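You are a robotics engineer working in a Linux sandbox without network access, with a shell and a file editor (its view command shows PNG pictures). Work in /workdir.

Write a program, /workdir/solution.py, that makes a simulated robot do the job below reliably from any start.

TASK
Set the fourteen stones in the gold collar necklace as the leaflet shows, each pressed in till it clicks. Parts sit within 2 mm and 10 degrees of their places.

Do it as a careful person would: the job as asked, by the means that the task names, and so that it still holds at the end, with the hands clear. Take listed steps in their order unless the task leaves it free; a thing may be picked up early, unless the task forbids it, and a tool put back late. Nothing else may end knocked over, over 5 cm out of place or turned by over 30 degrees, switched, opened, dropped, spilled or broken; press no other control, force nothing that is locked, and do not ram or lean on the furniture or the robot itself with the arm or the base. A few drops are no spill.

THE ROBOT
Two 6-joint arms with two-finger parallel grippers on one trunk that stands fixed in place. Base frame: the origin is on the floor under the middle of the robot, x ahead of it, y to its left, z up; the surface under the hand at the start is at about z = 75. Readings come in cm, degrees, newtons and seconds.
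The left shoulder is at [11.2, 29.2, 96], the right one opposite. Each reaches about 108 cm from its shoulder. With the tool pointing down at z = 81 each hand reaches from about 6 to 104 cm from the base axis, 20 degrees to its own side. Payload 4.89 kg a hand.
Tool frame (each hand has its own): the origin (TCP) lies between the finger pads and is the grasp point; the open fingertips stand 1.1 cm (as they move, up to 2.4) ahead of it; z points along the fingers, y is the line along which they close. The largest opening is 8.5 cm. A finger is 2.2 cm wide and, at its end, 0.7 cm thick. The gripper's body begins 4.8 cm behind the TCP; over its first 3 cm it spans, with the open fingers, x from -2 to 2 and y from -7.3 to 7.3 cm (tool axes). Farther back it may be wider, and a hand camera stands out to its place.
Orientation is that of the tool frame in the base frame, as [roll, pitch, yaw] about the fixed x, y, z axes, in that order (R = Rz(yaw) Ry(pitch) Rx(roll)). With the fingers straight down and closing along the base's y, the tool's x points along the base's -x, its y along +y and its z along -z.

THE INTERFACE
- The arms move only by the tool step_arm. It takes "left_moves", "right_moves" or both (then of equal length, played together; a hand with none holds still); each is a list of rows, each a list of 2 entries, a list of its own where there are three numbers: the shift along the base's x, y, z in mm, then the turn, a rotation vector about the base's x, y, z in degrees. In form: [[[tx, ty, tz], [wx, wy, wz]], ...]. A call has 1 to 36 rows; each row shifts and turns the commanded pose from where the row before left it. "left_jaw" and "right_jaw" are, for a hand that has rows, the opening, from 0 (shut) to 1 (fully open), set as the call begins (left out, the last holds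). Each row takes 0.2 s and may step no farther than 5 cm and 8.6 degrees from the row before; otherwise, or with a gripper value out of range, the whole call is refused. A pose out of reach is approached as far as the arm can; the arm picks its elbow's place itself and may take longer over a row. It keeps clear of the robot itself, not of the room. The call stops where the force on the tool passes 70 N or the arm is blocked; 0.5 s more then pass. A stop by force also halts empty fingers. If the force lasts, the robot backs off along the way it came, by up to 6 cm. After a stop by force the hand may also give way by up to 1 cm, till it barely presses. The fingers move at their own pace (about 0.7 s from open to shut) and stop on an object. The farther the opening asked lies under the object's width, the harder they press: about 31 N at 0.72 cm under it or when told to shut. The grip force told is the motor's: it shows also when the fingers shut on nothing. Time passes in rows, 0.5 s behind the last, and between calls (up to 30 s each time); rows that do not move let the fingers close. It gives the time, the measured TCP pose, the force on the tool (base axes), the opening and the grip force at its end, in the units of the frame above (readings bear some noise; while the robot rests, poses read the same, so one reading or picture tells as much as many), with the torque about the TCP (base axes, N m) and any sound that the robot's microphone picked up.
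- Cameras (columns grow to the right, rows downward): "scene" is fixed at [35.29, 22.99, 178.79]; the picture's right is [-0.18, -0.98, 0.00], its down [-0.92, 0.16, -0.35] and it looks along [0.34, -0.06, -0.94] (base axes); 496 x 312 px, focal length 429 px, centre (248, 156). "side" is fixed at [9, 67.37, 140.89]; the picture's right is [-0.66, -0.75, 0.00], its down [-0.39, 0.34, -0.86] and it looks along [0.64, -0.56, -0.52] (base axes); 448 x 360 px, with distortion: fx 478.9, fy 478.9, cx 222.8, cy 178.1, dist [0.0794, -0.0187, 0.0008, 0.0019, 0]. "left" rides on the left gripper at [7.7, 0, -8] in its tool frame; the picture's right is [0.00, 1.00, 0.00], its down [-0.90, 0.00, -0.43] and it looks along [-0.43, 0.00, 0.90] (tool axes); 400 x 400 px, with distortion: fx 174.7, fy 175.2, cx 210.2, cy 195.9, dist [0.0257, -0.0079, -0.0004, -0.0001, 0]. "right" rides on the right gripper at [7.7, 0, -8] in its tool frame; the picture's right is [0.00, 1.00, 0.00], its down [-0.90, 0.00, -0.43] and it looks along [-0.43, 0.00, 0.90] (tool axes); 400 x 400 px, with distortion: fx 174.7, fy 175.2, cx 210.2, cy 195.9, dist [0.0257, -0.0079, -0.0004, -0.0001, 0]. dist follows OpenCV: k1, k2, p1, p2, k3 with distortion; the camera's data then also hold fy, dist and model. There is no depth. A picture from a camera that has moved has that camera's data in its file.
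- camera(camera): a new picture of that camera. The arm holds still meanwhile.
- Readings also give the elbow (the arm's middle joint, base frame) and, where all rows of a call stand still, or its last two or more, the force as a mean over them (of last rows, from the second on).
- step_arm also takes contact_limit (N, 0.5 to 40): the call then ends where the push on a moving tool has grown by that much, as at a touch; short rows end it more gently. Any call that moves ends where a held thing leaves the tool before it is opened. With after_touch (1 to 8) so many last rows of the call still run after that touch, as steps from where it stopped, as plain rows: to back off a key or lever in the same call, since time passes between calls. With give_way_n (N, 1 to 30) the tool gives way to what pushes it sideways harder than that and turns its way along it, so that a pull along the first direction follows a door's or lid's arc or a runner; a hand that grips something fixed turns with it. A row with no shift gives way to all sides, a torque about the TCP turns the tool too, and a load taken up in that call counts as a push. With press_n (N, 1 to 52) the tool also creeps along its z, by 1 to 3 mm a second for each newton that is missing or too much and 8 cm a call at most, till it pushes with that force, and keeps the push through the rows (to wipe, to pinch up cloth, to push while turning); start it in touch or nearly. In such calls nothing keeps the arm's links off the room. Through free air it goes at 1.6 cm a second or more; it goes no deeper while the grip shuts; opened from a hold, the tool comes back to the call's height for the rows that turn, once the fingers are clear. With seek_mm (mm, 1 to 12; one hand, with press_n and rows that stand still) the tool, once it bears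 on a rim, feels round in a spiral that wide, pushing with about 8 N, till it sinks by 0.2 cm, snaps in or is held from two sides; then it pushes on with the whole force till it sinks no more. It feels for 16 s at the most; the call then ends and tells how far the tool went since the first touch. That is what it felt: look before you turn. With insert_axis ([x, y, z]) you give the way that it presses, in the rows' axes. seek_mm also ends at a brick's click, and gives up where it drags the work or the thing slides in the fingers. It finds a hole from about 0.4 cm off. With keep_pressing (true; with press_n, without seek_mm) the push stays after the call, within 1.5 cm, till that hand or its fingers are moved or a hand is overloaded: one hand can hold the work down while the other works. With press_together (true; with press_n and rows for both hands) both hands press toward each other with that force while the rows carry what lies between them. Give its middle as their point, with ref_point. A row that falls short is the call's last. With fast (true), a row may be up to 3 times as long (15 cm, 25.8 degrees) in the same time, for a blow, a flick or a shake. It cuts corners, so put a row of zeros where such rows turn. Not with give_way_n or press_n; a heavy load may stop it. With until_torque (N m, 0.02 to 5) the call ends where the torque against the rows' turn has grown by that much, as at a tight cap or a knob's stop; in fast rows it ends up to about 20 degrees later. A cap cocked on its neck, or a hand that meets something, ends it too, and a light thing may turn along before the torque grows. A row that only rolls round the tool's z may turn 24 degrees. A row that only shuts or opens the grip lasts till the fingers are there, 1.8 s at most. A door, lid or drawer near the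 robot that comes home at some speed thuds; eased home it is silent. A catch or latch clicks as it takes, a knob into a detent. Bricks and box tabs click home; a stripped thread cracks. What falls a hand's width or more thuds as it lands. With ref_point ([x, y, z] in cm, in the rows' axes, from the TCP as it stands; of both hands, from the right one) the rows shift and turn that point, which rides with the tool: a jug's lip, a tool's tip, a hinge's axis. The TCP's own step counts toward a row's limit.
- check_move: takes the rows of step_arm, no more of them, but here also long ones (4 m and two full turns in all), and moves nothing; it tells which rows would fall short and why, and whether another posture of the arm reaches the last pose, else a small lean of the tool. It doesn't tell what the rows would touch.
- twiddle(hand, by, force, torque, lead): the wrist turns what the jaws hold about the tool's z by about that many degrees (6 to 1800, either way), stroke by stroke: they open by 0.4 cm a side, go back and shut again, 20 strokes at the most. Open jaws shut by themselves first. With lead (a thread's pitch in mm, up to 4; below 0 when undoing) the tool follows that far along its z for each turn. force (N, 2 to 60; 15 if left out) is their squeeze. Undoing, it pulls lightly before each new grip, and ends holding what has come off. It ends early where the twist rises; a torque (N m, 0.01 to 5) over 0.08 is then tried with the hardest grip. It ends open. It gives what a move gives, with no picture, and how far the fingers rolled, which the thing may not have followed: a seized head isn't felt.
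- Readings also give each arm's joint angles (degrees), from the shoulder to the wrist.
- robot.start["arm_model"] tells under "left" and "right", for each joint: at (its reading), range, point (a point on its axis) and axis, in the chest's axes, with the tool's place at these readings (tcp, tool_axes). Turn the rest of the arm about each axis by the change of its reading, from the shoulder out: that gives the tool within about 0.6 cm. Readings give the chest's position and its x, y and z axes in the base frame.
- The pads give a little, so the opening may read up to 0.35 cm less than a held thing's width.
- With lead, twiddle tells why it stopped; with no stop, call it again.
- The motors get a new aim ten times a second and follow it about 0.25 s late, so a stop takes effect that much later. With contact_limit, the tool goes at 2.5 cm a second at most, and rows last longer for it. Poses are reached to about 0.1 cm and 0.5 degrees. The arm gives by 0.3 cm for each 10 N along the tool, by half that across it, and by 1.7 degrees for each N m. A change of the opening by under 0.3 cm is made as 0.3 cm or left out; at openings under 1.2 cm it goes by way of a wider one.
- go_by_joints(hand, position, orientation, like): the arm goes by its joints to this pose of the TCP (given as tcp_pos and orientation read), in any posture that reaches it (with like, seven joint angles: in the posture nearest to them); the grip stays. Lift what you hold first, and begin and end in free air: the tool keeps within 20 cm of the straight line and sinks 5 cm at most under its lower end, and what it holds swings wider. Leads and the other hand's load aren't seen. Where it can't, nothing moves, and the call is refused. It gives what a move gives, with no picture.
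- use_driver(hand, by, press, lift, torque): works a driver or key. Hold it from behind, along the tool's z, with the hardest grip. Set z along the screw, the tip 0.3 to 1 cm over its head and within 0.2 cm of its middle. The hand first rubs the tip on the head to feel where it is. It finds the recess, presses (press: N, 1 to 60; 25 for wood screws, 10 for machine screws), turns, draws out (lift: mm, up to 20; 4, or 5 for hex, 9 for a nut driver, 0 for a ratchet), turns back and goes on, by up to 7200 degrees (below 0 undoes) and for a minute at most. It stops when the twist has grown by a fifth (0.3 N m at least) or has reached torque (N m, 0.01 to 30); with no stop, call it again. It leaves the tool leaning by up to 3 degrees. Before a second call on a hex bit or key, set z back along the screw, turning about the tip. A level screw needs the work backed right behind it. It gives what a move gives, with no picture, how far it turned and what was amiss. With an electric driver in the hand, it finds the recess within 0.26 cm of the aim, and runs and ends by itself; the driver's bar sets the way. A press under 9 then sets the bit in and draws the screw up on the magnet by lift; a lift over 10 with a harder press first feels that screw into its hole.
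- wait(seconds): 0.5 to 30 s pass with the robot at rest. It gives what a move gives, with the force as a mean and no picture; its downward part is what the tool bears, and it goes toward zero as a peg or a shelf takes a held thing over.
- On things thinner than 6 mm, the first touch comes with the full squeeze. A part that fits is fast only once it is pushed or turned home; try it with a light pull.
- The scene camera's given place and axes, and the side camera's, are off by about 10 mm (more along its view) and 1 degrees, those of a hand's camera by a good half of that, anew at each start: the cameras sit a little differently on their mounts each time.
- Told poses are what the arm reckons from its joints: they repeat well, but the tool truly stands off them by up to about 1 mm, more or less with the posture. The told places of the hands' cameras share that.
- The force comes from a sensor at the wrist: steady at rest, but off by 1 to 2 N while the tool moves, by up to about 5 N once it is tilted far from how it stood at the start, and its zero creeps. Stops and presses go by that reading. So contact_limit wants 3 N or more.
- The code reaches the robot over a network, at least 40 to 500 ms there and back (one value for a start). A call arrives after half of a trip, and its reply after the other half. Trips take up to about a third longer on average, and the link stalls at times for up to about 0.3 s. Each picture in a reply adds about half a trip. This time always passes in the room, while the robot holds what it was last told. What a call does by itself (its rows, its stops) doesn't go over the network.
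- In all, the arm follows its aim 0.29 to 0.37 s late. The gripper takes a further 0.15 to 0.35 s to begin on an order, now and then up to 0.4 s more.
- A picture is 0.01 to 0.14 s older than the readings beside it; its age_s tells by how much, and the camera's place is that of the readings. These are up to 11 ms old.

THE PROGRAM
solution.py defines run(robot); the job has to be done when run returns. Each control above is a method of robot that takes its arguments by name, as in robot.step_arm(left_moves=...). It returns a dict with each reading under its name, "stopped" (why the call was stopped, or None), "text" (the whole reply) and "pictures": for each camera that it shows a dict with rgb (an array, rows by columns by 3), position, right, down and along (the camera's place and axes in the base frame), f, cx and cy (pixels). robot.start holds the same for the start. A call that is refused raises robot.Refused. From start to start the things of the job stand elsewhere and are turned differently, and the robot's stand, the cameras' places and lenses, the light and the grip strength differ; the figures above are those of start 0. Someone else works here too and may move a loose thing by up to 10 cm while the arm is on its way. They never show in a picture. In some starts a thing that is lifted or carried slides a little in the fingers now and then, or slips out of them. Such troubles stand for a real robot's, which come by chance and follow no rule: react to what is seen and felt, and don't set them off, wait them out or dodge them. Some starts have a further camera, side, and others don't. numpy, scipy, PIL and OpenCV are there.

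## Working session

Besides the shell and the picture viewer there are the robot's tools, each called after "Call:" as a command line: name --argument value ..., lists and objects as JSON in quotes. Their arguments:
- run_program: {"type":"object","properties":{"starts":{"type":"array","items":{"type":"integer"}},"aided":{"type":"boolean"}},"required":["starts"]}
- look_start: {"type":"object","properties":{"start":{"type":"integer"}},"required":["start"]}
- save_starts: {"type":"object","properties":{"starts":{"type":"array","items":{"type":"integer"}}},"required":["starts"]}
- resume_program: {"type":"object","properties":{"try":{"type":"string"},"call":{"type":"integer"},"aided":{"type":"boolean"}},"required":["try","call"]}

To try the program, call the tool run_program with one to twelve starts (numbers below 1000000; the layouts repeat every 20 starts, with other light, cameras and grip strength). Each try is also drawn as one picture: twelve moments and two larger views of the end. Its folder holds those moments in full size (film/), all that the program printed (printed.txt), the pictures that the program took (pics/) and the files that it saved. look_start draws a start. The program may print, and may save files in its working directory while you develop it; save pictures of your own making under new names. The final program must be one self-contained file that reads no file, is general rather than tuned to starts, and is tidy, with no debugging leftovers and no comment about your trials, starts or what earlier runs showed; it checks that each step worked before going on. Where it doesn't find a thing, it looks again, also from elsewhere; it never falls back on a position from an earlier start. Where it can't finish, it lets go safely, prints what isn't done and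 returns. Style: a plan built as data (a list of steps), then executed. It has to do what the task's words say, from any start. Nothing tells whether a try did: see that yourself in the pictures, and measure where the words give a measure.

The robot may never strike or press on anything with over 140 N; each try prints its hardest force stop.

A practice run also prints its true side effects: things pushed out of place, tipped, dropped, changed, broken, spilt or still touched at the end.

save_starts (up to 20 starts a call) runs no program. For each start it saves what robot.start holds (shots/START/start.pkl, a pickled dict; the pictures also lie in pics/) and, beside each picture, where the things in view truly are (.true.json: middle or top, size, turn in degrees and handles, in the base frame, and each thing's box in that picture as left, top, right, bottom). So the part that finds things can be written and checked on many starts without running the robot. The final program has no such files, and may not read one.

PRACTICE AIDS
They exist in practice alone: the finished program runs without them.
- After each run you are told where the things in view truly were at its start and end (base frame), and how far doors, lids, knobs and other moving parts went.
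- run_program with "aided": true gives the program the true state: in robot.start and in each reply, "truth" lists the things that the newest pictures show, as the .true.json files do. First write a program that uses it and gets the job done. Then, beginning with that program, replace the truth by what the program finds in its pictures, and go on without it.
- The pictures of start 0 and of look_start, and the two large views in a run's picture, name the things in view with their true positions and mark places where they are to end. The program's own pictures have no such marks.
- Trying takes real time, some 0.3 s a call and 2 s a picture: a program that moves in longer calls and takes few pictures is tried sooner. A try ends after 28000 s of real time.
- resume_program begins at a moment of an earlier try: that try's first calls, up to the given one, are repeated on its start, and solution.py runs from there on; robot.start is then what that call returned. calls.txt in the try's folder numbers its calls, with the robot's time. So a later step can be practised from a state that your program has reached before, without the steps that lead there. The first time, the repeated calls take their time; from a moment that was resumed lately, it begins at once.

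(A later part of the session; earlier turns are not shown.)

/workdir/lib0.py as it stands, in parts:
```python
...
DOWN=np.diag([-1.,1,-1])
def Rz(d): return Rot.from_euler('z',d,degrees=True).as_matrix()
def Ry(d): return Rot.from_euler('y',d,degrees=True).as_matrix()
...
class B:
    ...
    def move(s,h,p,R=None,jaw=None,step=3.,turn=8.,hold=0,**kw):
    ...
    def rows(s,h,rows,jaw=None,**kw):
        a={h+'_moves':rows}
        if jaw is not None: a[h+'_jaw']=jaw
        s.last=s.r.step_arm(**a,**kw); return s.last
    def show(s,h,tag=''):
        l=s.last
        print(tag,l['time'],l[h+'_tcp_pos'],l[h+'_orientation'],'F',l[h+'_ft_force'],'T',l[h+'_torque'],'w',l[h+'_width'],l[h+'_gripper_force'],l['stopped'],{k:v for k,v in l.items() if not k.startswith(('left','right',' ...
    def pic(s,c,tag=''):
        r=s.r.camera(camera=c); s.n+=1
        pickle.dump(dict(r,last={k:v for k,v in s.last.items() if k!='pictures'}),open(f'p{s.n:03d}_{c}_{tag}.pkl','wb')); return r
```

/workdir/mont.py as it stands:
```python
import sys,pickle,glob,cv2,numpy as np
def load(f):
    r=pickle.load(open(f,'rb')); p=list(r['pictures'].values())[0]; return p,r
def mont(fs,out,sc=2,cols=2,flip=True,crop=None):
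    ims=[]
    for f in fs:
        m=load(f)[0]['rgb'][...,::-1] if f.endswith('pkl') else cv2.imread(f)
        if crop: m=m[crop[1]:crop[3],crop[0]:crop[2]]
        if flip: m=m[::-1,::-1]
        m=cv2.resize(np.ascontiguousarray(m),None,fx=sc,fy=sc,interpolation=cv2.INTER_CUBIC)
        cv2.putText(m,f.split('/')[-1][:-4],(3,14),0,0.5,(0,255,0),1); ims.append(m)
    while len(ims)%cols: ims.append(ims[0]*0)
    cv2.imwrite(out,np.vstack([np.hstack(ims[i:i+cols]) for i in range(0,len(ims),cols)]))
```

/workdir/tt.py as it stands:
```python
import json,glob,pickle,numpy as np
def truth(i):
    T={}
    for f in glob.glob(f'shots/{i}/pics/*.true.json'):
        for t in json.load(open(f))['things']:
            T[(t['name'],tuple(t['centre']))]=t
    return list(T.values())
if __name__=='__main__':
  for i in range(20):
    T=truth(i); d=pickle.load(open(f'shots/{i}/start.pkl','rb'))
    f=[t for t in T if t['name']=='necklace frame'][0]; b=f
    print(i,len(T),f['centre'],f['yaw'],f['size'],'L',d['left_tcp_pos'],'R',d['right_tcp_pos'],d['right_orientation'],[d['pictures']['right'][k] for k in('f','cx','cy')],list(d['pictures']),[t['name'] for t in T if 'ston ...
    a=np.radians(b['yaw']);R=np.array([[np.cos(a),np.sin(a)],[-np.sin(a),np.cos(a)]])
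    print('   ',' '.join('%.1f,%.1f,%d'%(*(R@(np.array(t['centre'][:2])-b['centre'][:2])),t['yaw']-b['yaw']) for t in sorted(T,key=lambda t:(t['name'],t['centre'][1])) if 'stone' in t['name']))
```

Call:
run_program --starts '[0]' --aided true

```text
start 0: the program ran to its end; ended at 133 s after 86 calls; force stops 0; side effects: none; picture: runs/003_start0/film.png
truly, at the start (base frame, cm): purple oblong stone middle [71.7, -7.5, 78.1], turned -79.0 degrees; pink round stone middle [76.7, 23.5, 78.1], turned -109.0 degrees; pink round stone middle [76.7, -7.5, 78.1], turned -95.0 degrees; teal square stone middle [66.7, 23.5, 78.1], turned -57.0 degrees; teal square stone middle [61.7, -7.5, 78.1], turned -62.0 degrees; yellow round stone middle [75.2, -13.0, 78.1], turned -66.0 degrees; yellow round stone middle [71.7, 23.5, 78.1], turned -98.0 degrees; teal teardrop stone middle [64.2, 29.0, 78.1], turned -91.0 degrees; purple oval stone middle [64.2, -13.0, 78.1], turned -78.0 degrees; purple oval stone middle [75.2, 29.0, 78.1], turned -121.0 degrees; pink teardrop stone middle [61.7, 23.5, 78.1], turned -86.0 degrees; pink teardrop stone middle [69.7, -13.0, 78.1], turned -106.0 degrees; teal oval stone middle [69.7, 29.0, 78.1], turned -63.0 degrees; teal oval stone middle [66.7, -7.5, 78.1], turned -121.0 degrees; necklace frame middle [69.4, 8.0, 77.8], turned -90.0 degrees; necklace board middle [69.2, 8.0, 76.7], turned -90.0 degrees
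truly, at the end (base frame, cm): purple oblong stone middle [71.7, -7.5, 78.1], turned -79.0 degrees; pink round stone middle [76.7, 23.5, 78.1], turned -109.0 degrees; pink round stone middle [76.7, -7.5, 78.1], turned -95.0 degrees; teal square stone middle [66.7, 23.5, 78.1], turned -57.0 degrees; teal square stone middle [61.7, -7.5, 78.1], turned -62.0 degrees; yellow round stone middle [75.2, -13.0, 78.1], turned -66.0 degrees; yellow round stone middle [71.7, 23.5, 78.1], turned -98.0 degrees; teal teardrop stone middle [64.2, 29.0, 78.1], turned -91.0 degrees; purple oval stone middle [64.2, -13.0, 78.1], turned -78.0 degrees; purple oval stone middle [75.2, 29.0, 78.1], turned -121.0 degrees; pink teardrop stone middle [61.7, 23.5, 78.1], turned -86.0 degrees; pink teardrop stone middle [69.7, -13.0, 78.1], turned -106.0 degrees; teal oval stone middle [69.7, 29.0, 78.1], turned -63.0 degrees; teal oval stone middle [66.7, -7.5, 78.1], turned -121.0 degrees; padded mailer middle [68.0, -27.0, 75.7], turned -88.0 degrees; thank you card middle [70.0, 42.5, 75.0], turned -94.0 degrees
```

```bash
cd /workdir; python3 -c "
from mont import *
fs=sorted(glob.glob('runs/003_start0/p*.pkl'));print(len(fs))
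mont([fs[10],fs[12],fs[17],fs[19],fs[35],fs[37]],'v/a.png',2.3,2,crop=(0,20,400,260))
"
```

```text
41
```

View /workdir/v/a.png

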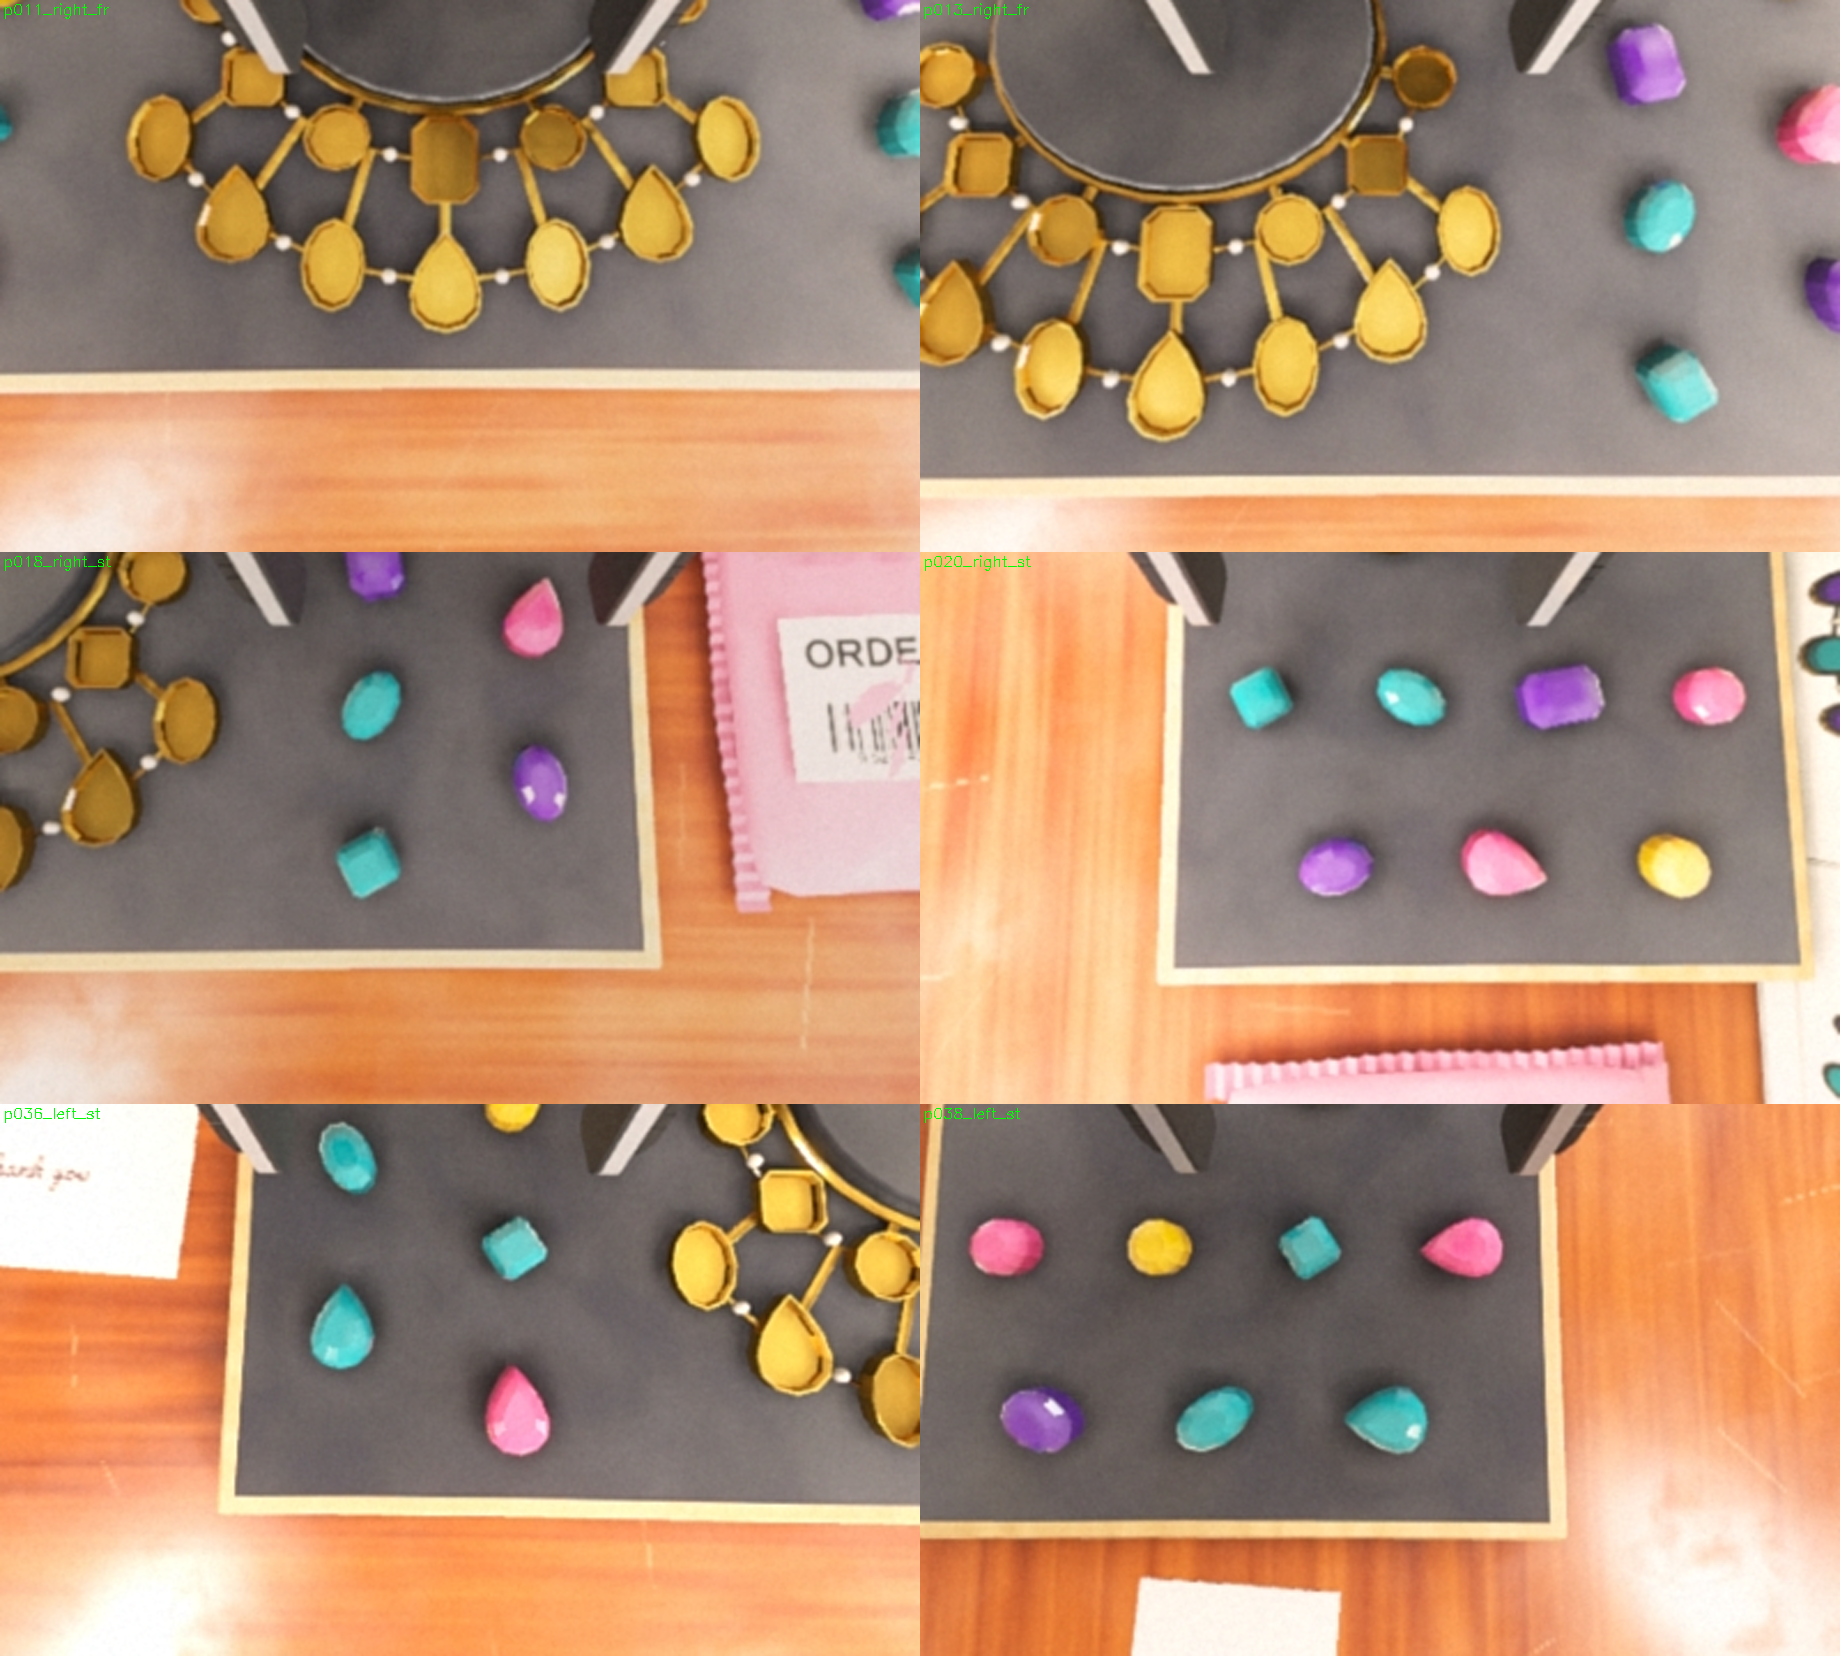

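```bash
cd /workdir; cat > ba.py <<'E'
from mont import *
from scipy.spatial.transform import Rotation as Rot
from scipy.optimize import least_squares
from scipy import ndimage as ndi
np.set_printoptions(precision=3,suppress=True,linewidth=160)
def cam(p):
    R=np.array([p['right'],p['down'],p['along']]).T; u,_,v=np.linalg.svd(R); return u@v,np.array(p['position'],float)
def K(p): return np.array([p['f'],p.get('fy',p['f']),p['cx'],p['cy'],*p.get('dist',[0]*5)[:4]])
def proj(X,R,t,k):
    c=(X-t)@R; x=c[...,0]/c[...,2]; y=c[...,1]/c[...,2]; r=x*x+y*y; g=1+k[4]*r+k[5]*r*r
    return np.stack([k[0]*(x*g+2*k[6]*x*y+k[7]*(r+2*x*x))+k[2],k[1]*(y*g+k[6]*(r+2*y*y)+2*k[7]*x*y)+k[3]],-1)
def back(uv,R,t,k,z):
    n=cv2.undistortPoints(np.array(uv,float).reshape(-1,1,2),np.array([[k[0],0,k[2]],[0,k[1],k[3]],[0,0,1]]),k[4:8]).reshape(-1,2)
    d=np.c_[n,np.ones(len(n))]@R.T; return t+d*((z-t[2])/d[:,2])[:,None]
def ortho(img,R,t,k,c,z,hw,hh,s):
    v,u=np.mgrid[0:int(2*hh*s)+1,0:int(2*hw*s)+1]
    X=np.stack([c[0]+hh-v/s,c[1]+hw-u/s,z+0*u],-1); uv=proj(X,R,t,k).astype(np.float32)
    return cv2.remap(img,uv[...,0],uv[...,1],cv2.INTER_CUBIC)
def pearl(img,uv,rad,win):
    b=img[...,2].astype(np.float32)
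    g=cv2.GaussianBlur(b,(0,0),rad*.6)-cv2.GaussianBlur(b,(0,0),rad*1.3)
    u,v=np.round(uv).astype(int)
    if min(u,v)<win+2 or max(u,v)>397-win: return None
    w=g[v-win:v+win+1,u-win:u+win+1]; j,i=np.unravel_index(w.argmax(),w.shape)
    if w.max()<22 or min(i,j)==0 or max(i,j)==2*win: return None
    dx=.5*(w[j,i-1]-w[j,i+1])/(w[j,i-1]-2*w[j,i]+w[j,i+1]); dy=.5*(w[j-1,i]-w[j+1,i])/(w[j-1,i]-2*w[j,i]+w[j+1,i])
    return np.array([u-win+i+dx,v-win+j+dy])
E
python3 -c "
from ba import *
fs=sorted(glob.glob('runs/003_start0/p*.pkl'))
p=load(fs[1])[0]
o=ortho(p['rgb'],*cam(p),K(p),[69.2,8],77.9,12,11,40)
g=o[...,2].astype(np.float32);g=cv2.GaussianBlur(g,(0,0),5)-cv2.GaussianBlur(g,(0,0),12)
pk=np.argwhere((g==ndi.maximum_filter(g,21))&(g>20))
for v,u in pk: print(round(11-v/40,2),round(12-u/40,2),g[v,u])
cv2.imwrite('v/a.png',o[...,::-1])
"
```

```text
11.0 -8.65 50.76294
10.6 -6.4 27.417389
9.65 6.35 34.991966
9.62 12.0 30.116035
9.62 4.38 24.496246
9.62 3.62 25.992065
9.62 2.9 25.991829
9.62 2.4 26.545944
9.62 0.53 26.121658
9.6 1.88 27.130577
9.6 1.07 26.941269
9.6 -0.47 26.164986
9.6 -2.25 26.56282
9.6 -4.43 28.70922
9.57 8.88 24.50933
9.57 -1.68 25.506645
9.57 -2.9 28.07463
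9.57 -5.15 27.163177
9.45 -10.73 28.272537
8.7 8.78 29.23883
8.68 9.4 41.465027
8.6 -11.25 39.507248
8.55 -10.6 32.015976
7.98 8.3 26.019287
7.85 -10.62 27.01796
7.62 -9.9 30.03386
7.42 8.55 29.114517
7.3 7.92 25.595734
6.92 -9.43 30.014877
6.45 7.4 27.360764
5.92 -8.73 32.139084
5.55 7.25 31.542664
5.05 6.9 30.44902
4.9 6.52 30.259933
4.65 -7.8 35.049133
3.72 5.8 45.809753
3.68 -7.07 49.351715
2.12 -6.35 20.108452
1.43 -6.07 22.244324
0.3 6.68 89.7329
0.28 -7.65 75.46332
-0.35 -5.93 20.239197
-0.95 -3.65 21.270378
-1.0 2.6 24.185493
-1.05 -4.48 29.579498
-1.38 -2.7 28.763145
-1.4 1.62 23.131813
-1.53 1.1 26.951912
-1.53 -2.07 22.54094
-1.68 0.05 24.630753
-1.68 -1.1 24.161674
-2.2 4.47 82.75939
-2.2 -5.48 79.63531
-3.57 -2.3 80.320076
-3.6 1.28 87.045616
-4.38 7.42 89.271545
-4.38 -8.38 76.90273
-5.5 7.08 48.82744
-6.35 -5.57 80.31205
-6.38 4.58 86.90951
-6.45 11.4 24.409721
-7.25 11.02 24.146317
-7.4 1.22 77.93483
-7.4 -2.28 75.24858
-7.8 10.78 24.420311
-8.62 10.4 26.084122
-9.38 -11.48 30.317825
-9.52 10.0 25.423775
-10.35 -11.0 62.58629
-10.4 -2.12 42.945404
-10.4 -2.65 41.98044
-10.4 -3.22 42.119476
-10.4 -4.0 42.54315
-10.4 -7.75 41.54773
-10.4 -8.52 40.655212
-10.4 -9.93 38.063126
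-10.42 -0.5 43.41957
-10.42 -1.35 44.06012
-10.42 -4.95 40.146484
-10.42 -5.62 41.40782
-10.42 -6.02 41.176483
-10.42 -6.77 41.371124
-10.42 -7.23 41.432373
-10.45 9.57 66.34713
-10.45 3.8 43.185547
-10.45 2.8 42.969345
-10.45 0.57 42.99507
-10.48 7.1 45.296707
-10.48 6.32 44.384064
-10.48 5.75 44.117523
-10.48 4.97 44.607956
-10.48 2.05 41.58156
-10.5 8.45 45.754776
-10.5 7.72 44.597427
```

View /workdir/v/a.png

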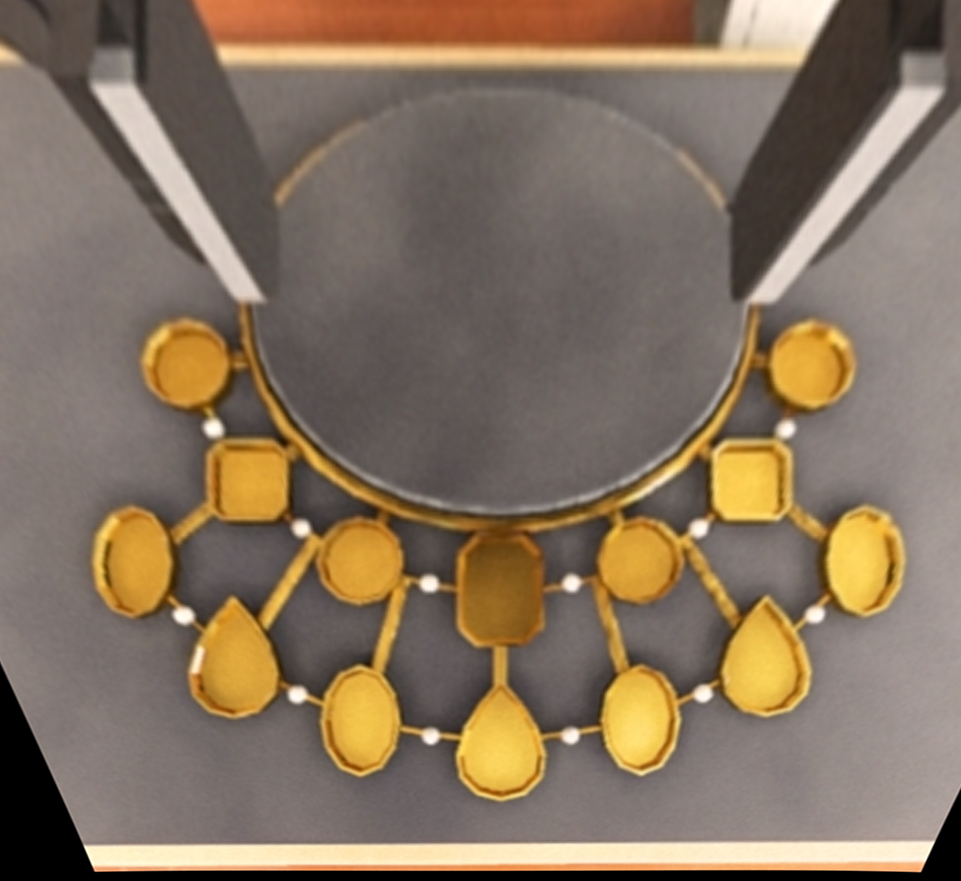

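```bash
cd /workdir; cat > ba1.py <<'E'
from ba import *
H=np.array([[.3,7.16],[-2.2,4.97],[-3.58,1.79],[-4.38,7.9],[-6.37,5.07],[-7.4,1.75]])
P0=np.array([[69.2+x,8+s*y,77.85] for s in(1,-1) for x,y in H])
out={}
for h in('right','left'):
    fs=sorted(glob.glob(f'runs/003_start0/p*{h}_fr.pkl')); ps=[load(f)[0] for f in fs]
    def pose(p,x):
        R,t=cam(p); return R@Rot.from_rotvec(x[3:6]).as_matrix(),t+R@x[:3]
    x=np.zeros(6); P=P0.copy(); dk=np.zeros(8)
    for it,(win,freek) in enumerate(((15,0),(6,0),(4,0),(4,1))):
        obs=[]
        for i,p in enumerate(ps):
            R,t=pose(p,x); uv=proj(P,R,t,K(p))
            for j in range(12):
                z=((P[j]-t)@R)[2]; q=pearl(p['rgb'],uv[j],.22*175/z,win)
                if q is not None and q[1]<222: obs.append((i,j,*q))
        obs=np.array(obs); I=obs[:,0].astype(int); J=obs[:,1].astype(int)
        def res(v):
            k=np.r_[v[42],v[42:47],0,0]*freek
            U=np.array([proj(v[6:42].reshape(12,3),*pose(p,v),K(p)+k) for p in ps]); return np.r_[(U[I,J]-obs[:,2:]).ravel(),v[42:]*1e-3]
        s=least_squares(res,np.r_[x,P.ravel(),np.zeros(5)],loss='cauchy',f_scale=2 if it==0 else .7,x_scale='jac')
        print(h,len(obs),'rms',np.sqrt(np.mean(s.fun**2)),np.median(abs(s.fun)),s.x[:3],np.degrees(s.x[3:6]),s.x[42:])
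        if not freek: x=s.x[:6];P=s.x[6:42].reshape(12,3)
    print((P-[69.2,8,0]).T)
    # free poses
    def res2(v):
        k=np.r_[v[36],v[36:41],0,0]; d=v[41:].reshape(-1,6)
        U=np.array([proj(v[:36].reshape(12,3),*pose(p,x+d[i]),K(p)+k) for i,p in enumerate(ps)]); return np.r_[(U[I,J]-obs[:,2:]).ravel(),(d*.1/[.03,.03,.03,.002,.002,.002]).ravel()]
    s=least_squares(res2,np.r_[P.ravel(),np.zeros(5+6*len(ps))],loss='soft_l1',f_scale=.3,x_scale='jac')
    print('free',np.sqrt(np.mean(s.fun[:2*len(obs)]**2)),s.x[36:41]); d=s.x[41:].reshape(-1,6);print(np.c_[d[:,:3],np.degrees(d[:,3:])].T);print((s.x[:36].reshape(12,3)-[69.2,8,0]).T)
    out[h]=dict(x=x,P=P,fs=fs,obs=obs)
pickle.dump(out,open('ba1.pkl','wb'))
E
python3 ba1.py
```

```text
right 164 rms 0.19839594792097281 0.14116670078033167 [ 0.443  0.094 -0.411] [-0.189 -0.321  0.039] [0. 0. 0. 0. 0.]
right 167 rms 0.2023250608890895 0.13872112616729737 [ 0.444  0.094 -0.408] [-0.185 -0.327  0.032] [0. 0. 0. 0. 0.]
right 167 rms 0.20232817856916982 0.13874061251593162 [ 0.445  0.094 -0.408] [-0.185 -0.327  0.032] [0. 0. 0. 0. 0.]
right 167 rms 0.19405098617947814 0.1324215589829123 [ 0.426  0.099 -0.45 ] [-0.062 -0.371  0.019] [ 0.739 -0.411 -0.348 -0.     0.001]
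[[ 0.437 -2.145 -3.586 -4.385 -6.439 -7.529  0.417 -2.157 -3.589 -4.4   -6.455 -7.529]
 [ 7.28   5.025  1.715  8.061  5.128  1.689 -7.554 -5.28  -1.973 -8.3   -5.382 -1.933]
 [77.907 77.888 77.881 77.874 77.893 77.888 77.867 77.872 77.868 77.884 77.858 77.879]]
free 0.10025753972213784 [ 0.745 -0.494 -0.09  -0.002  0.001]
[[ 0.     0.01  -0.027 -0.007 -0.016  0.007 -0.017  0.003  0.04   0.001 -0.009 -0.018  0.002 -0.013 -0.007]
 [-0.01  -0.016  0.009 -0.002  0.005  0.     0.001  0.001 -0.001  0.036  0.006 -0.009 -0.003 -0.001  0.001]
 [-0.011 -0.005  0.002 -0.014 -0.027  0.007  0.011 -0.008  0.009 -0.03  -0.006  0.026  0.006  0.009  0.026]
 [-0.011  0.011  0.083  0.128  0.151 -0.014  0.028  0.001 -0.041  0.021  0.001  0.001  0.053 -0.043  0.022]
 [-0.011  0.051  0.019 -0.017 -0.021 -0.127 -0.156 -0.003 -0.125 -0.03  -0.037  0.035  0.001 -0.018 -0.048]
 [ 0.049 -0.022 -0.003 -0.001 -0.012 -0.055 -0.004 -0.014 -0.034 -0.017 -0.029 -0.041  0.038 -0.016  0.037]]
[[ 0.461 -2.124 -3.565 -4.369 -6.427 -7.512  0.438 -2.137 -3.568 -4.379 -6.434 -7.509]
 [ 7.318  5.056  1.744  8.096  5.159  1.715 -7.52  -5.248 -1.942 -8.273 -5.351 -1.906]
 [77.847 77.834 77.838 77.832 77.839 77.845 77.827 77.833 77.829 77.837 77.821 77.846]]
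left 109 rms 0.16539146994880954 0.10819310515924485 [-0.004  0.018 -0.306] [-0.388  0.339 -0.269] [0. 0. 0. 0. 0.]
left 111 rms 0.16500420146017905 0.1011987867877906 [-0.     0.017 -0.305] [-0.391  0.324 -0.277] [0. 0. 0. 0. 0.]
left 111 rms 0.1649886445850388 0.10126679928873727 [-0.     0.017 -0.305] [-0.391  0.324 -0.277] [0. 0. 0. 0. 0.]
left 111 rms 0.1582993091488031 0.09736234593646031 [-0.006  0.01  -0.303] [-0.219  0.289 -0.289] [-0.178 -0.2   -0.698  0.004 -0.001]
[[ 0.539 -2.037 -3.477 -4.285 -6.344 -7.43   0.554 -2.029 -3.479 -4.277 -6.338 -7.426]
 [ 7.476  5.217  1.901  8.266  5.331  1.874 -7.379 -5.112 -1.793 -8.15  -5.213 -1.76 ]
 [77.982 77.952 77.933 77.932 77.91  77.926 77.964 77.935 77.946 77.934 77.922 77.941]]
free 0.08415794929145866 [ 1.091 -0.273  0.127  0.004 -0.002]
[[-0.018 -0.007 -0.002  0.008 -0.01   0.011 -0.004 -0.033  0.036 -0.01 ]
 [ 0.012  0.007  0.018 -0.016 -0.005 -0.004 -0.007 -0.022 -0.007  0.023]
 [-0.027 -0.007 -0.01  -0.005 -0.007 -0.006  0.031  0.031  0.011 -0.015]
 [ 0.031  0.041  0.088 -0.001  0.114 -0.004  0.023 -0.028 -0.01   0.02 ]
 [-0.019 -0.008 -0.041 -0.048  0.052 -0.079 -0.126 -0.016 -0.034  0.117]
 [-0.013  0.018 -0.005 -0.06  -0.016 -0.    -0.046 -0.001 -0.024  0.008]]
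[[ 0.553 -2.024 -3.459 -4.265 -6.316 -7.397  0.564 -2.014 -3.461 -4.257 -6.31  -7.393]
 [ 7.473  5.213  1.91   8.241  5.32   1.88  -7.337 -5.075 -1.769 -8.098 -5.178 -1.738]
 [77.917 77.907 77.894 77.917 77.887 77.888 77.901 77.884 77.905 77.906 77.882 77.9  ]]
```

```bash
cd /workdir; cat > ba2.py <<'E'
from ba import *
D=pickle.load(open('ba1.pkl','rb'))
H=0
for h in D:
    P=D[h]['P']; P=P-P.mean(0); H=H+np.c_[(P[:6,0]+P[6:,0])/2,(P[:6,1]-P[6:,1])/2]/2
print(H)
M=np.array([[x,s*y,0] for s in(1,-1) for x,y in H])
V=[]
for h in D:
    x=D[h]['x']; obs=D[h]['obs']
    for i,f in enumerate(D[h]['fs']):
        p=load(f)[0]; R,t=cam(p); t=t+R@x[:3]-D[h]['P'].mean(0); R=R@Rot.from_rotvec(x[3:]).as_matrix(); o=obs[obs[:,0]==i]
        s=least_squares(lambda v:np.r_[(proj(M[o[:,1].astype(int)],R@Rot.from_rotvec(v[3:]).as_matrix(),t+v[:3],K(p))-o[:,2:]).ravel(),v*.1/[.05,.05,.05,.002,.002,.002]],np.zeros(6),loss='soft_l1',f_scale=.3)
        V.append((p['rgb'],R@Rot.from_rotvec(s.x[3:]).as_matrix(),t+s.x[:3],K(p)))
pickle.dump(V,open('V.pkl','wb'))
def avg(z,c,hw,hh,s):
    A=0;W=0
    for im,R,t,k in V:
        m=np.zeros((400,400),np.float32); m[2:222,2:398]=1
        w=ortho(m,R,t,k,c,z,hw,hh,s)[...,None]>.9
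        A=A+w*ortho(im.astype(np.float32),R,t,k,c,z,hw,hh,s); W=W+w
    return A/np.maximum(W,1)
if __name__=='__main__':
  for z in np.arange(-.3,.4,.05):
    a=avg(z,[-.5,0],11,6,30)[...,0]; print(round(z,2),np.mean(cv2.Laplacian(cv2.GaussianBlur(a,(0,0),1),-1)**2))
E
python3 ba2.py
```

```text
[[ 4.378  7.422]
 [ 1.799  5.159]
 [ 0.358  1.845]
 [-0.446  8.194]
 [-2.503  5.263]
 [-3.587  1.814]]
-0.3 5.923297445816627
-0.25 6.15524952748675
-0.2 6.218108304282229
-0.15 6.327788055420685
-0.1 6.528454955862406
-0.05 6.781876035814217
-0.0 7.1156657708136235
0.05 7.5331470359306305
0.1 7.894150206144753
0.15 7.923466747733841
0.2 7.371224318512883
0.25 6.344213709196807
0.3 5.131511082271827
0.35 4.0396485431449936
```

```bash
cd /workdir; python3 -c "
from ba2 import *
a=avg(.15,[0.5,0],11,6.5,110)
a=(a+a[:,::-1])/2
a=np.clip(a+1.0*(a-cv2.GaussianBlur(a,(0,0),8)),0,255).astype(np.uint8)[:,:1400,::-1].copy()
for x in range(-5,7): cv2.putText(a,str(x),(0,int((7-x)*110)),0,.5,(0,255,0),1)
for y in range(-1,11): cv2.putText(a,str(y),(int((11-y)*110),15),0,.5,(0,255,0),1)
for x in range(-5,7):
  for y in range(-1,11): cv2.circle(a,(int((11-y)*110),int((7-x)*110)),2,(0,255,0),-1)
cv2.imwrite('v/a.png',a)
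" >/dev/null
```

```text
(no output)
```

View /workdir/v/a.png

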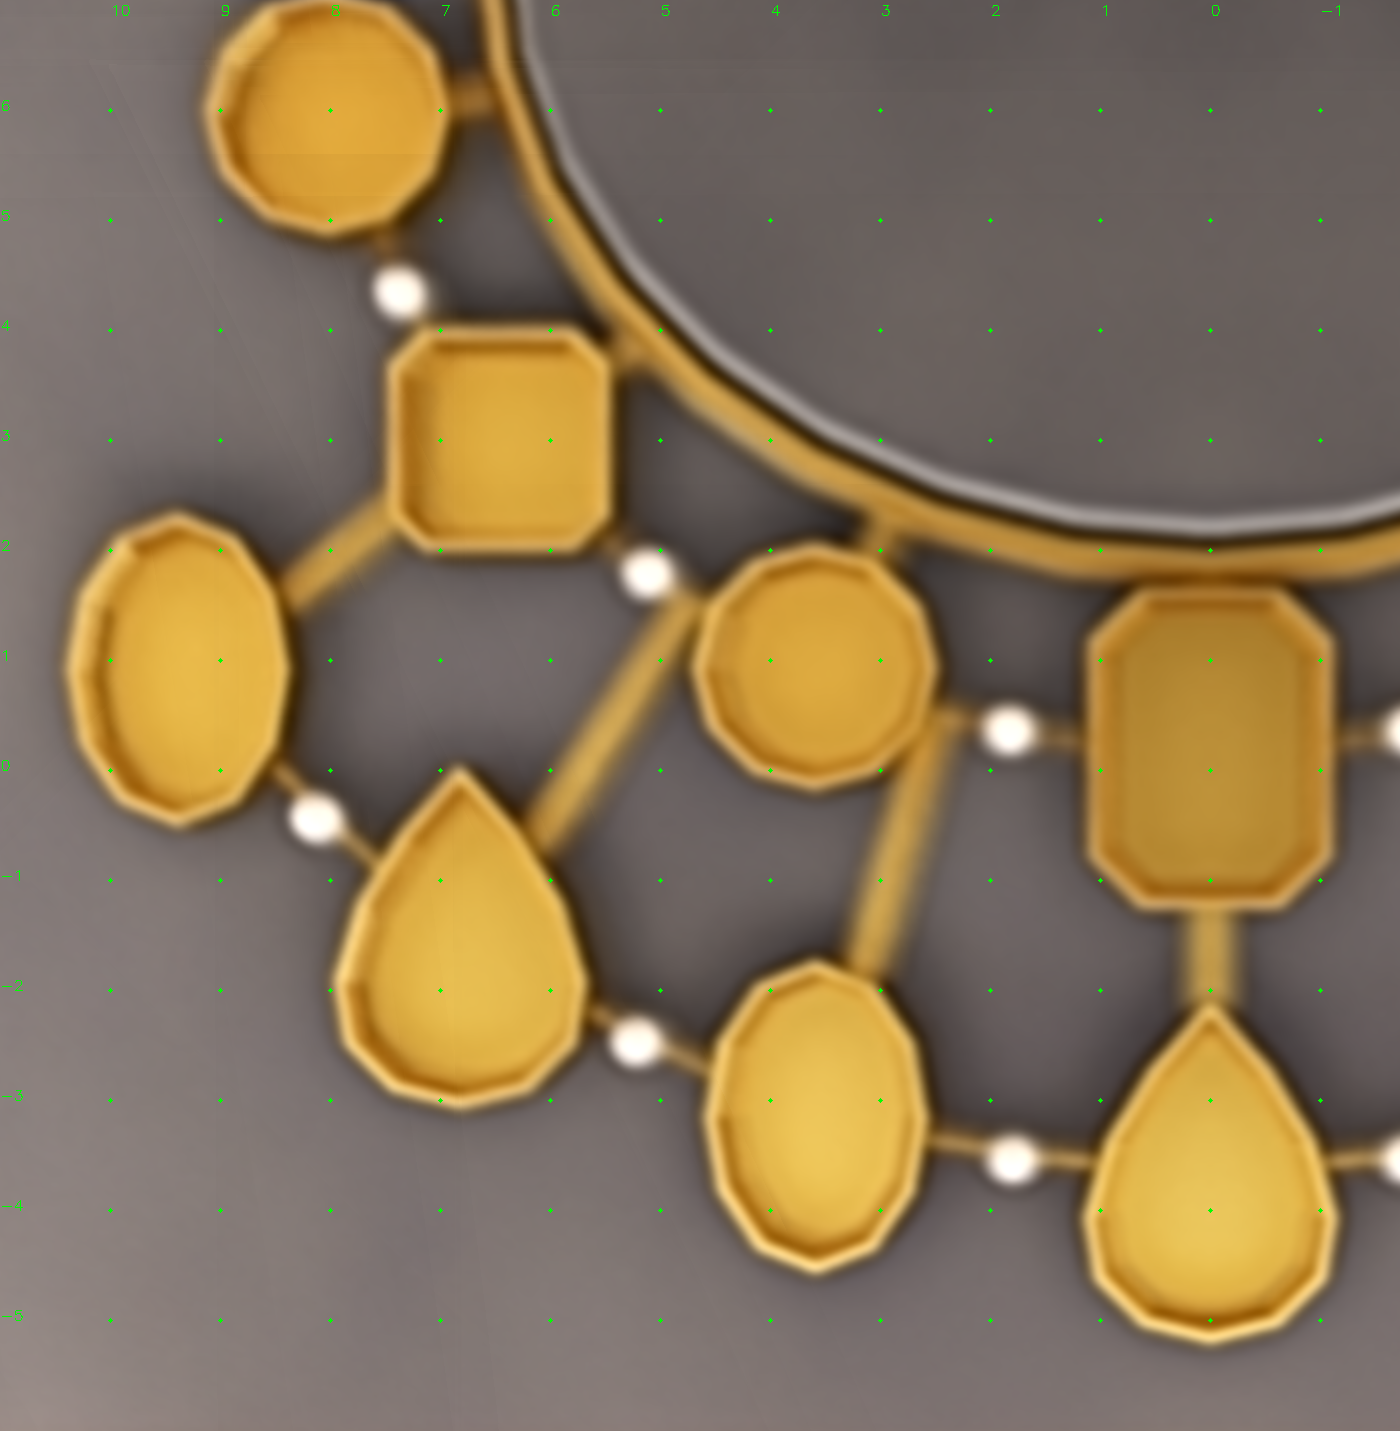

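```bash
cd /workdir; cat > sf.py <<'E'
from ba import *
from tt import truth
D=pickle.load(open('ba1.pkl','rb'))
def outline(kind,q):
    a=np.radians(np.arange(12)*30)
    if kind=='round': return np.c_[.9*np.cos(a),.9*np.sin(a)]
    if kind=='oval': return np.c_[1.2*np.cos(a),.8*np.sin(a)]
    if kind=='teardrop':
        h=[(q[0],q[1]),(q[2],q[3]),(-.35,.95),(-.825,.823),(-1.173,.475)]
        return np.array([(1.3,0)]+h+[(-1.3,0)]+[(x,-y) for x,y in h[::-1]])
    l,w=(1.25,.9) if kind=='oblong' else (.8,.8); c=q[0]
    return np.array([(l,w-c),(l-c,w),(c-l,w),(-l,w-c),(-l,c-w),(c-l,-w),(l-c,-w),(l,c-w)])
def solid(kind,g,q):
    o=outline(kind,q); return np.vstack([np.c_[o*s,np.full(len(o),z)] for s,z in((g[2],0),(1,g[3]),(1,g[0]),(g[1],g[5]))])
def hull(uv): return uv[cv2.convexHull(uv.astype(np.float32),returnPoints=False).ravel()]
def sd(h,pts):
    e=np.roll(h,-1,0)-h; n=np.c_[e[:,1],-e[:,0]]; n/=np.linalg.norm(n,axis=1)[:,None]+1e-12
    return (pts@n.T-(n*h).sum(1)).max(1)
def place(V,x,y,z,a): c,s=np.cos(a),np.sin(a); return V@np.array([[c,s,0],[-s,c,0],[0,0,1]])+[x,y,z]
def edges(img,h,n=72):
    c=h.mean(0); a=np.linspace(0,2*np.pi,n,endpoint=False); d=np.c_[np.cos(a),np.sin(a)]
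    e=np.roll(h,-1,0)-h; N=np.c_[e[:,1],-e[:,0]]; r=1/np.max((d@N.T)/(((h-c)*N).sum(1)),1)
    s=np.arange(-5,5.01,.25); P=c+d[:,None]*(r[:,None]+s)[...,None]
    I=cv2.remap(img.astype(np.float32),P[...,0].astype(np.float32),P[...,1].astype(np.float32),cv2.INTER_CUBIC)
    C=np.linalg.norm(I-I.mean(-1,keepdims=True),axis=-1); g=-ndi.gaussian_filter1d(C,2,axis=1,order=1)
    j=np.clip(g.argmax(1),1,len(s)-2); i=np.arange(n); o=.5*(g[i,j-1]-g[i,j+1])/(g[i,j-1]-2*g[i,j]+g[i,j+1]-1e-9)
    return c+d*(r+s[j]+.25*np.clip(o,-1,1))[:,None]
Q0={'round':[],'oval':[],'teardrop':[.72,.45,.125,.823],'oblong':[.37],'square':[.24]}
g0=np.array([.65,.6,.95,.08,0,1.])
if __name__=='__main__':
  for kind in Q0:
    O=[]
    for f in sorted(glob.glob('runs/003_start0/p*.pkl')):
        h='left' if 'left' in f else 'right'; p=load(f)[0]; x=D[h]['x']; R,t=cam(p); t=t+R@x[:3]+[65.328,8,77.9]-D[h]['P'].mean(0); R=R@Rot.from_rotvec(x[3:]).as_matrix()
        for T in truth(0):
            if kind not in T['name']: continue
            q=[*T['centre'][:2],77.6,np.radians(T['yaw']+90)]; uv=proj(place(solid(kind,g0,Q0[kind]),*q),R,t,K(p))
            if ((np.array(T['centre'])-t)@R)[2]<3 or np.linalg.norm(T['centre']-t)>24 or uv.min()<8 or uv[:,0].max()>392 or (uv[:,1].max()>220 and not(uv[:,1].max()<310 and uv[:,0].min()>155 and uv[:,0].max()<255)): continue
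            O.append((R,t,K(p),q,edges(p['rgb'],hull(uv)),p['rgb']))
    nq=len(Q0[kind]); 
    def res(v):
        V=solid(kind,v[:6],v[6:6+nq]); d=v[6+nq:].reshape(-1,3)
        return np.concatenate([sd(hull(proj(place(V,q[0]+e[0],q[1]+e[1],q[2],q[3]+e[2]),R,t,k)),E)-v[4] for (R,t,k,q,E,_),e in zip(O,d)]+[(v[:6]-g0)*[1,1,1,1,1,100]])
    s=least_squares(res,np.r_[g0,Q0[kind],np.zeros(3*len(O))],loss='soft_l1',f_scale=.3,diff_step=None,max_nfev=40)
    d=s.x[6+nq:].reshape(-1,3)
    print(kind,len(O),'rms',np.sqrt(np.mean(s.fun**2)).round(3),s.x[:6+nq],'\n  ',d.mean(0),d.std(0),np.degrees(d[:,2]).round(0))
E
python3 sf.py
```

```text
round 24 rms 0.271 [0.706 0.611 0.947 0.302 0.117 1.   ] 
   [ 0.04  -0.003  0.016] [0.03  0.027 0.046] [ 5. -2.  1. -0.  4.  0.  2.  2. -2.  1. -0.  9. -4. -2.  1.  1. -3.  1.  4. -1.  2.  1.  0.  0.]
oval 34 rms 0.642 [ 0.622  0.783  0.923  0.369 -0.042  0.906] 
   [ 0.012 -0.01  -0.03 ] [0.027 0.031 0.056] [ -2. -14.  -1.   0.  -5.  -3.  -1.  -2.   0.  -2.  -0.  -4.   1.  -1.   1.  -5.  -1.  -0.   0.   0.  -1.  -3. -10.  -4.  -0.  -1.  -2.  -3.  -1.  -2.   0.
   1.   1.   3.]
teardrop 22 rms 0.578 [0.722 0.6   0.901 0.283 0.215 1.    0.917 0.366 0.309 0.738] 
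   [0.004 0.007 0.01 ] [0.037 0.024 0.026] [-0.  1.  3.  0.  4.  1.  1. -2.  1. -1.  1. -0.  0.  2.  1.  0.  2. -3.  0. -1.  2. -1.]
oblong 9 rms 0.759 [0.617 0.456 0.937 0.433 0.213 1.    0.373] 
   [ 0.016 -0.032 -0.017] [0.024 0.032 0.017] [-3. -1. -0. -0. -1.  0. -1. -1. -3.]
square 25 rms 0.643 [ 0.722  0.719  0.846  0.63  -0.03   1.     0.202] 
   [0.034 0.005 0.   ] [0.028 0.059 0.035] [ 1. -2. -1.  3. -2.  6.  0. -1.  3.  0. -0. -0. -0.  1. -1. -5. -2.  1.  1. -0. -1.  0.  1. -1. -1.]
```

```bash
cd /workdir; cat lib0.py > solution.py; cat >> solution.py <<'E'
def run(robot):
    b=B(robot); h='right'; o=np.array([69.2-.07,8-.127,0]); c=o+[3.615,0,0]
    def tr(r,names):
        print([(t['name'],t['centre'],t['yaw'],t['tilt'],t['foot_top_z']) for t in r.get('truth',[]) if t['name'] in names])
    N=('purple oblong stone','necklace frame')
    R=Ry(-35)@DOWN
    b.move(h,o+[-8,-18,90],R,hold=2)
    b.move(h,o+[-3,-18,81.3],R,hold=2); b.pic(h,'side')
    b.move(h,o+[4,-18,81.8],R,hold=2); b.pic(h,'side')
    b.move(h,o+[-8,-11,83],DOWN,hold=5,jaw=1.8/8.5)
    b.move(h,o+[-8,-11,80.4],DOWN,hold=3); b.show(h)
    for i in range(8):
        b.rows(h,[[[0,0,-1],[0,0,0]]]+[[[0]*3,[0]*3]]*2); b.show(h,'touch')
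        if b.last['right_ft_force'][2]>12: break
    R=Rz(11)@DOWN
    b.move(h,o+[-8,-11,83],DOWN,jaw=3/8.5)
    b.move(h,o+[2.5,-15.5,83],R,hold=2)
    b.move(h,o+[2.5,-15.5,80.3],R,hold=2); b.show(h,'at'); tr(b.pic(h,'pre'),N)
    b.rows(h,[[[0]*3,[0]*3]]*5,jaw=0.1); b.show(h,'grip'); tr(b.pic(h,'grip'),N)
    b.move(h,o+[2.5,-15.5,83],R,hold=2); b.show(h,'lift'); tr(b.pic(h,'lift'),N)
    b.move(h,c+[-7.3,0,83],DOWN,hold=2)
    b.move(h,c+[-7.3,0,81],DOWN,hold=2); b.show(h,'over'); tr(b.pic(h,'over'),N)
    for i in range(22):
        b.rows(h,[[[0,0,-1],[0,0,0]]]+[[[0]*3,[0]*3]]*2); b.show(h,'press')
        if b.last['right_ft_force'][2]>35: break
    print(b.last['text'])
    tr(b.pic(h,'in'),N)
    b.rows(h,[[[0,0,2],[0,0,0]]]*3); b.show(h,'ease')
    b.rows(h,[[[0]*3,[0]*3]]*5,jaw=2.5/8.5); b.show(h,'open')
    b.move(h,c+[-7.3,0,83],DOWN,hold=2); tr(b.pic(h,'after'),N)
E
```

```text
(no output)
```

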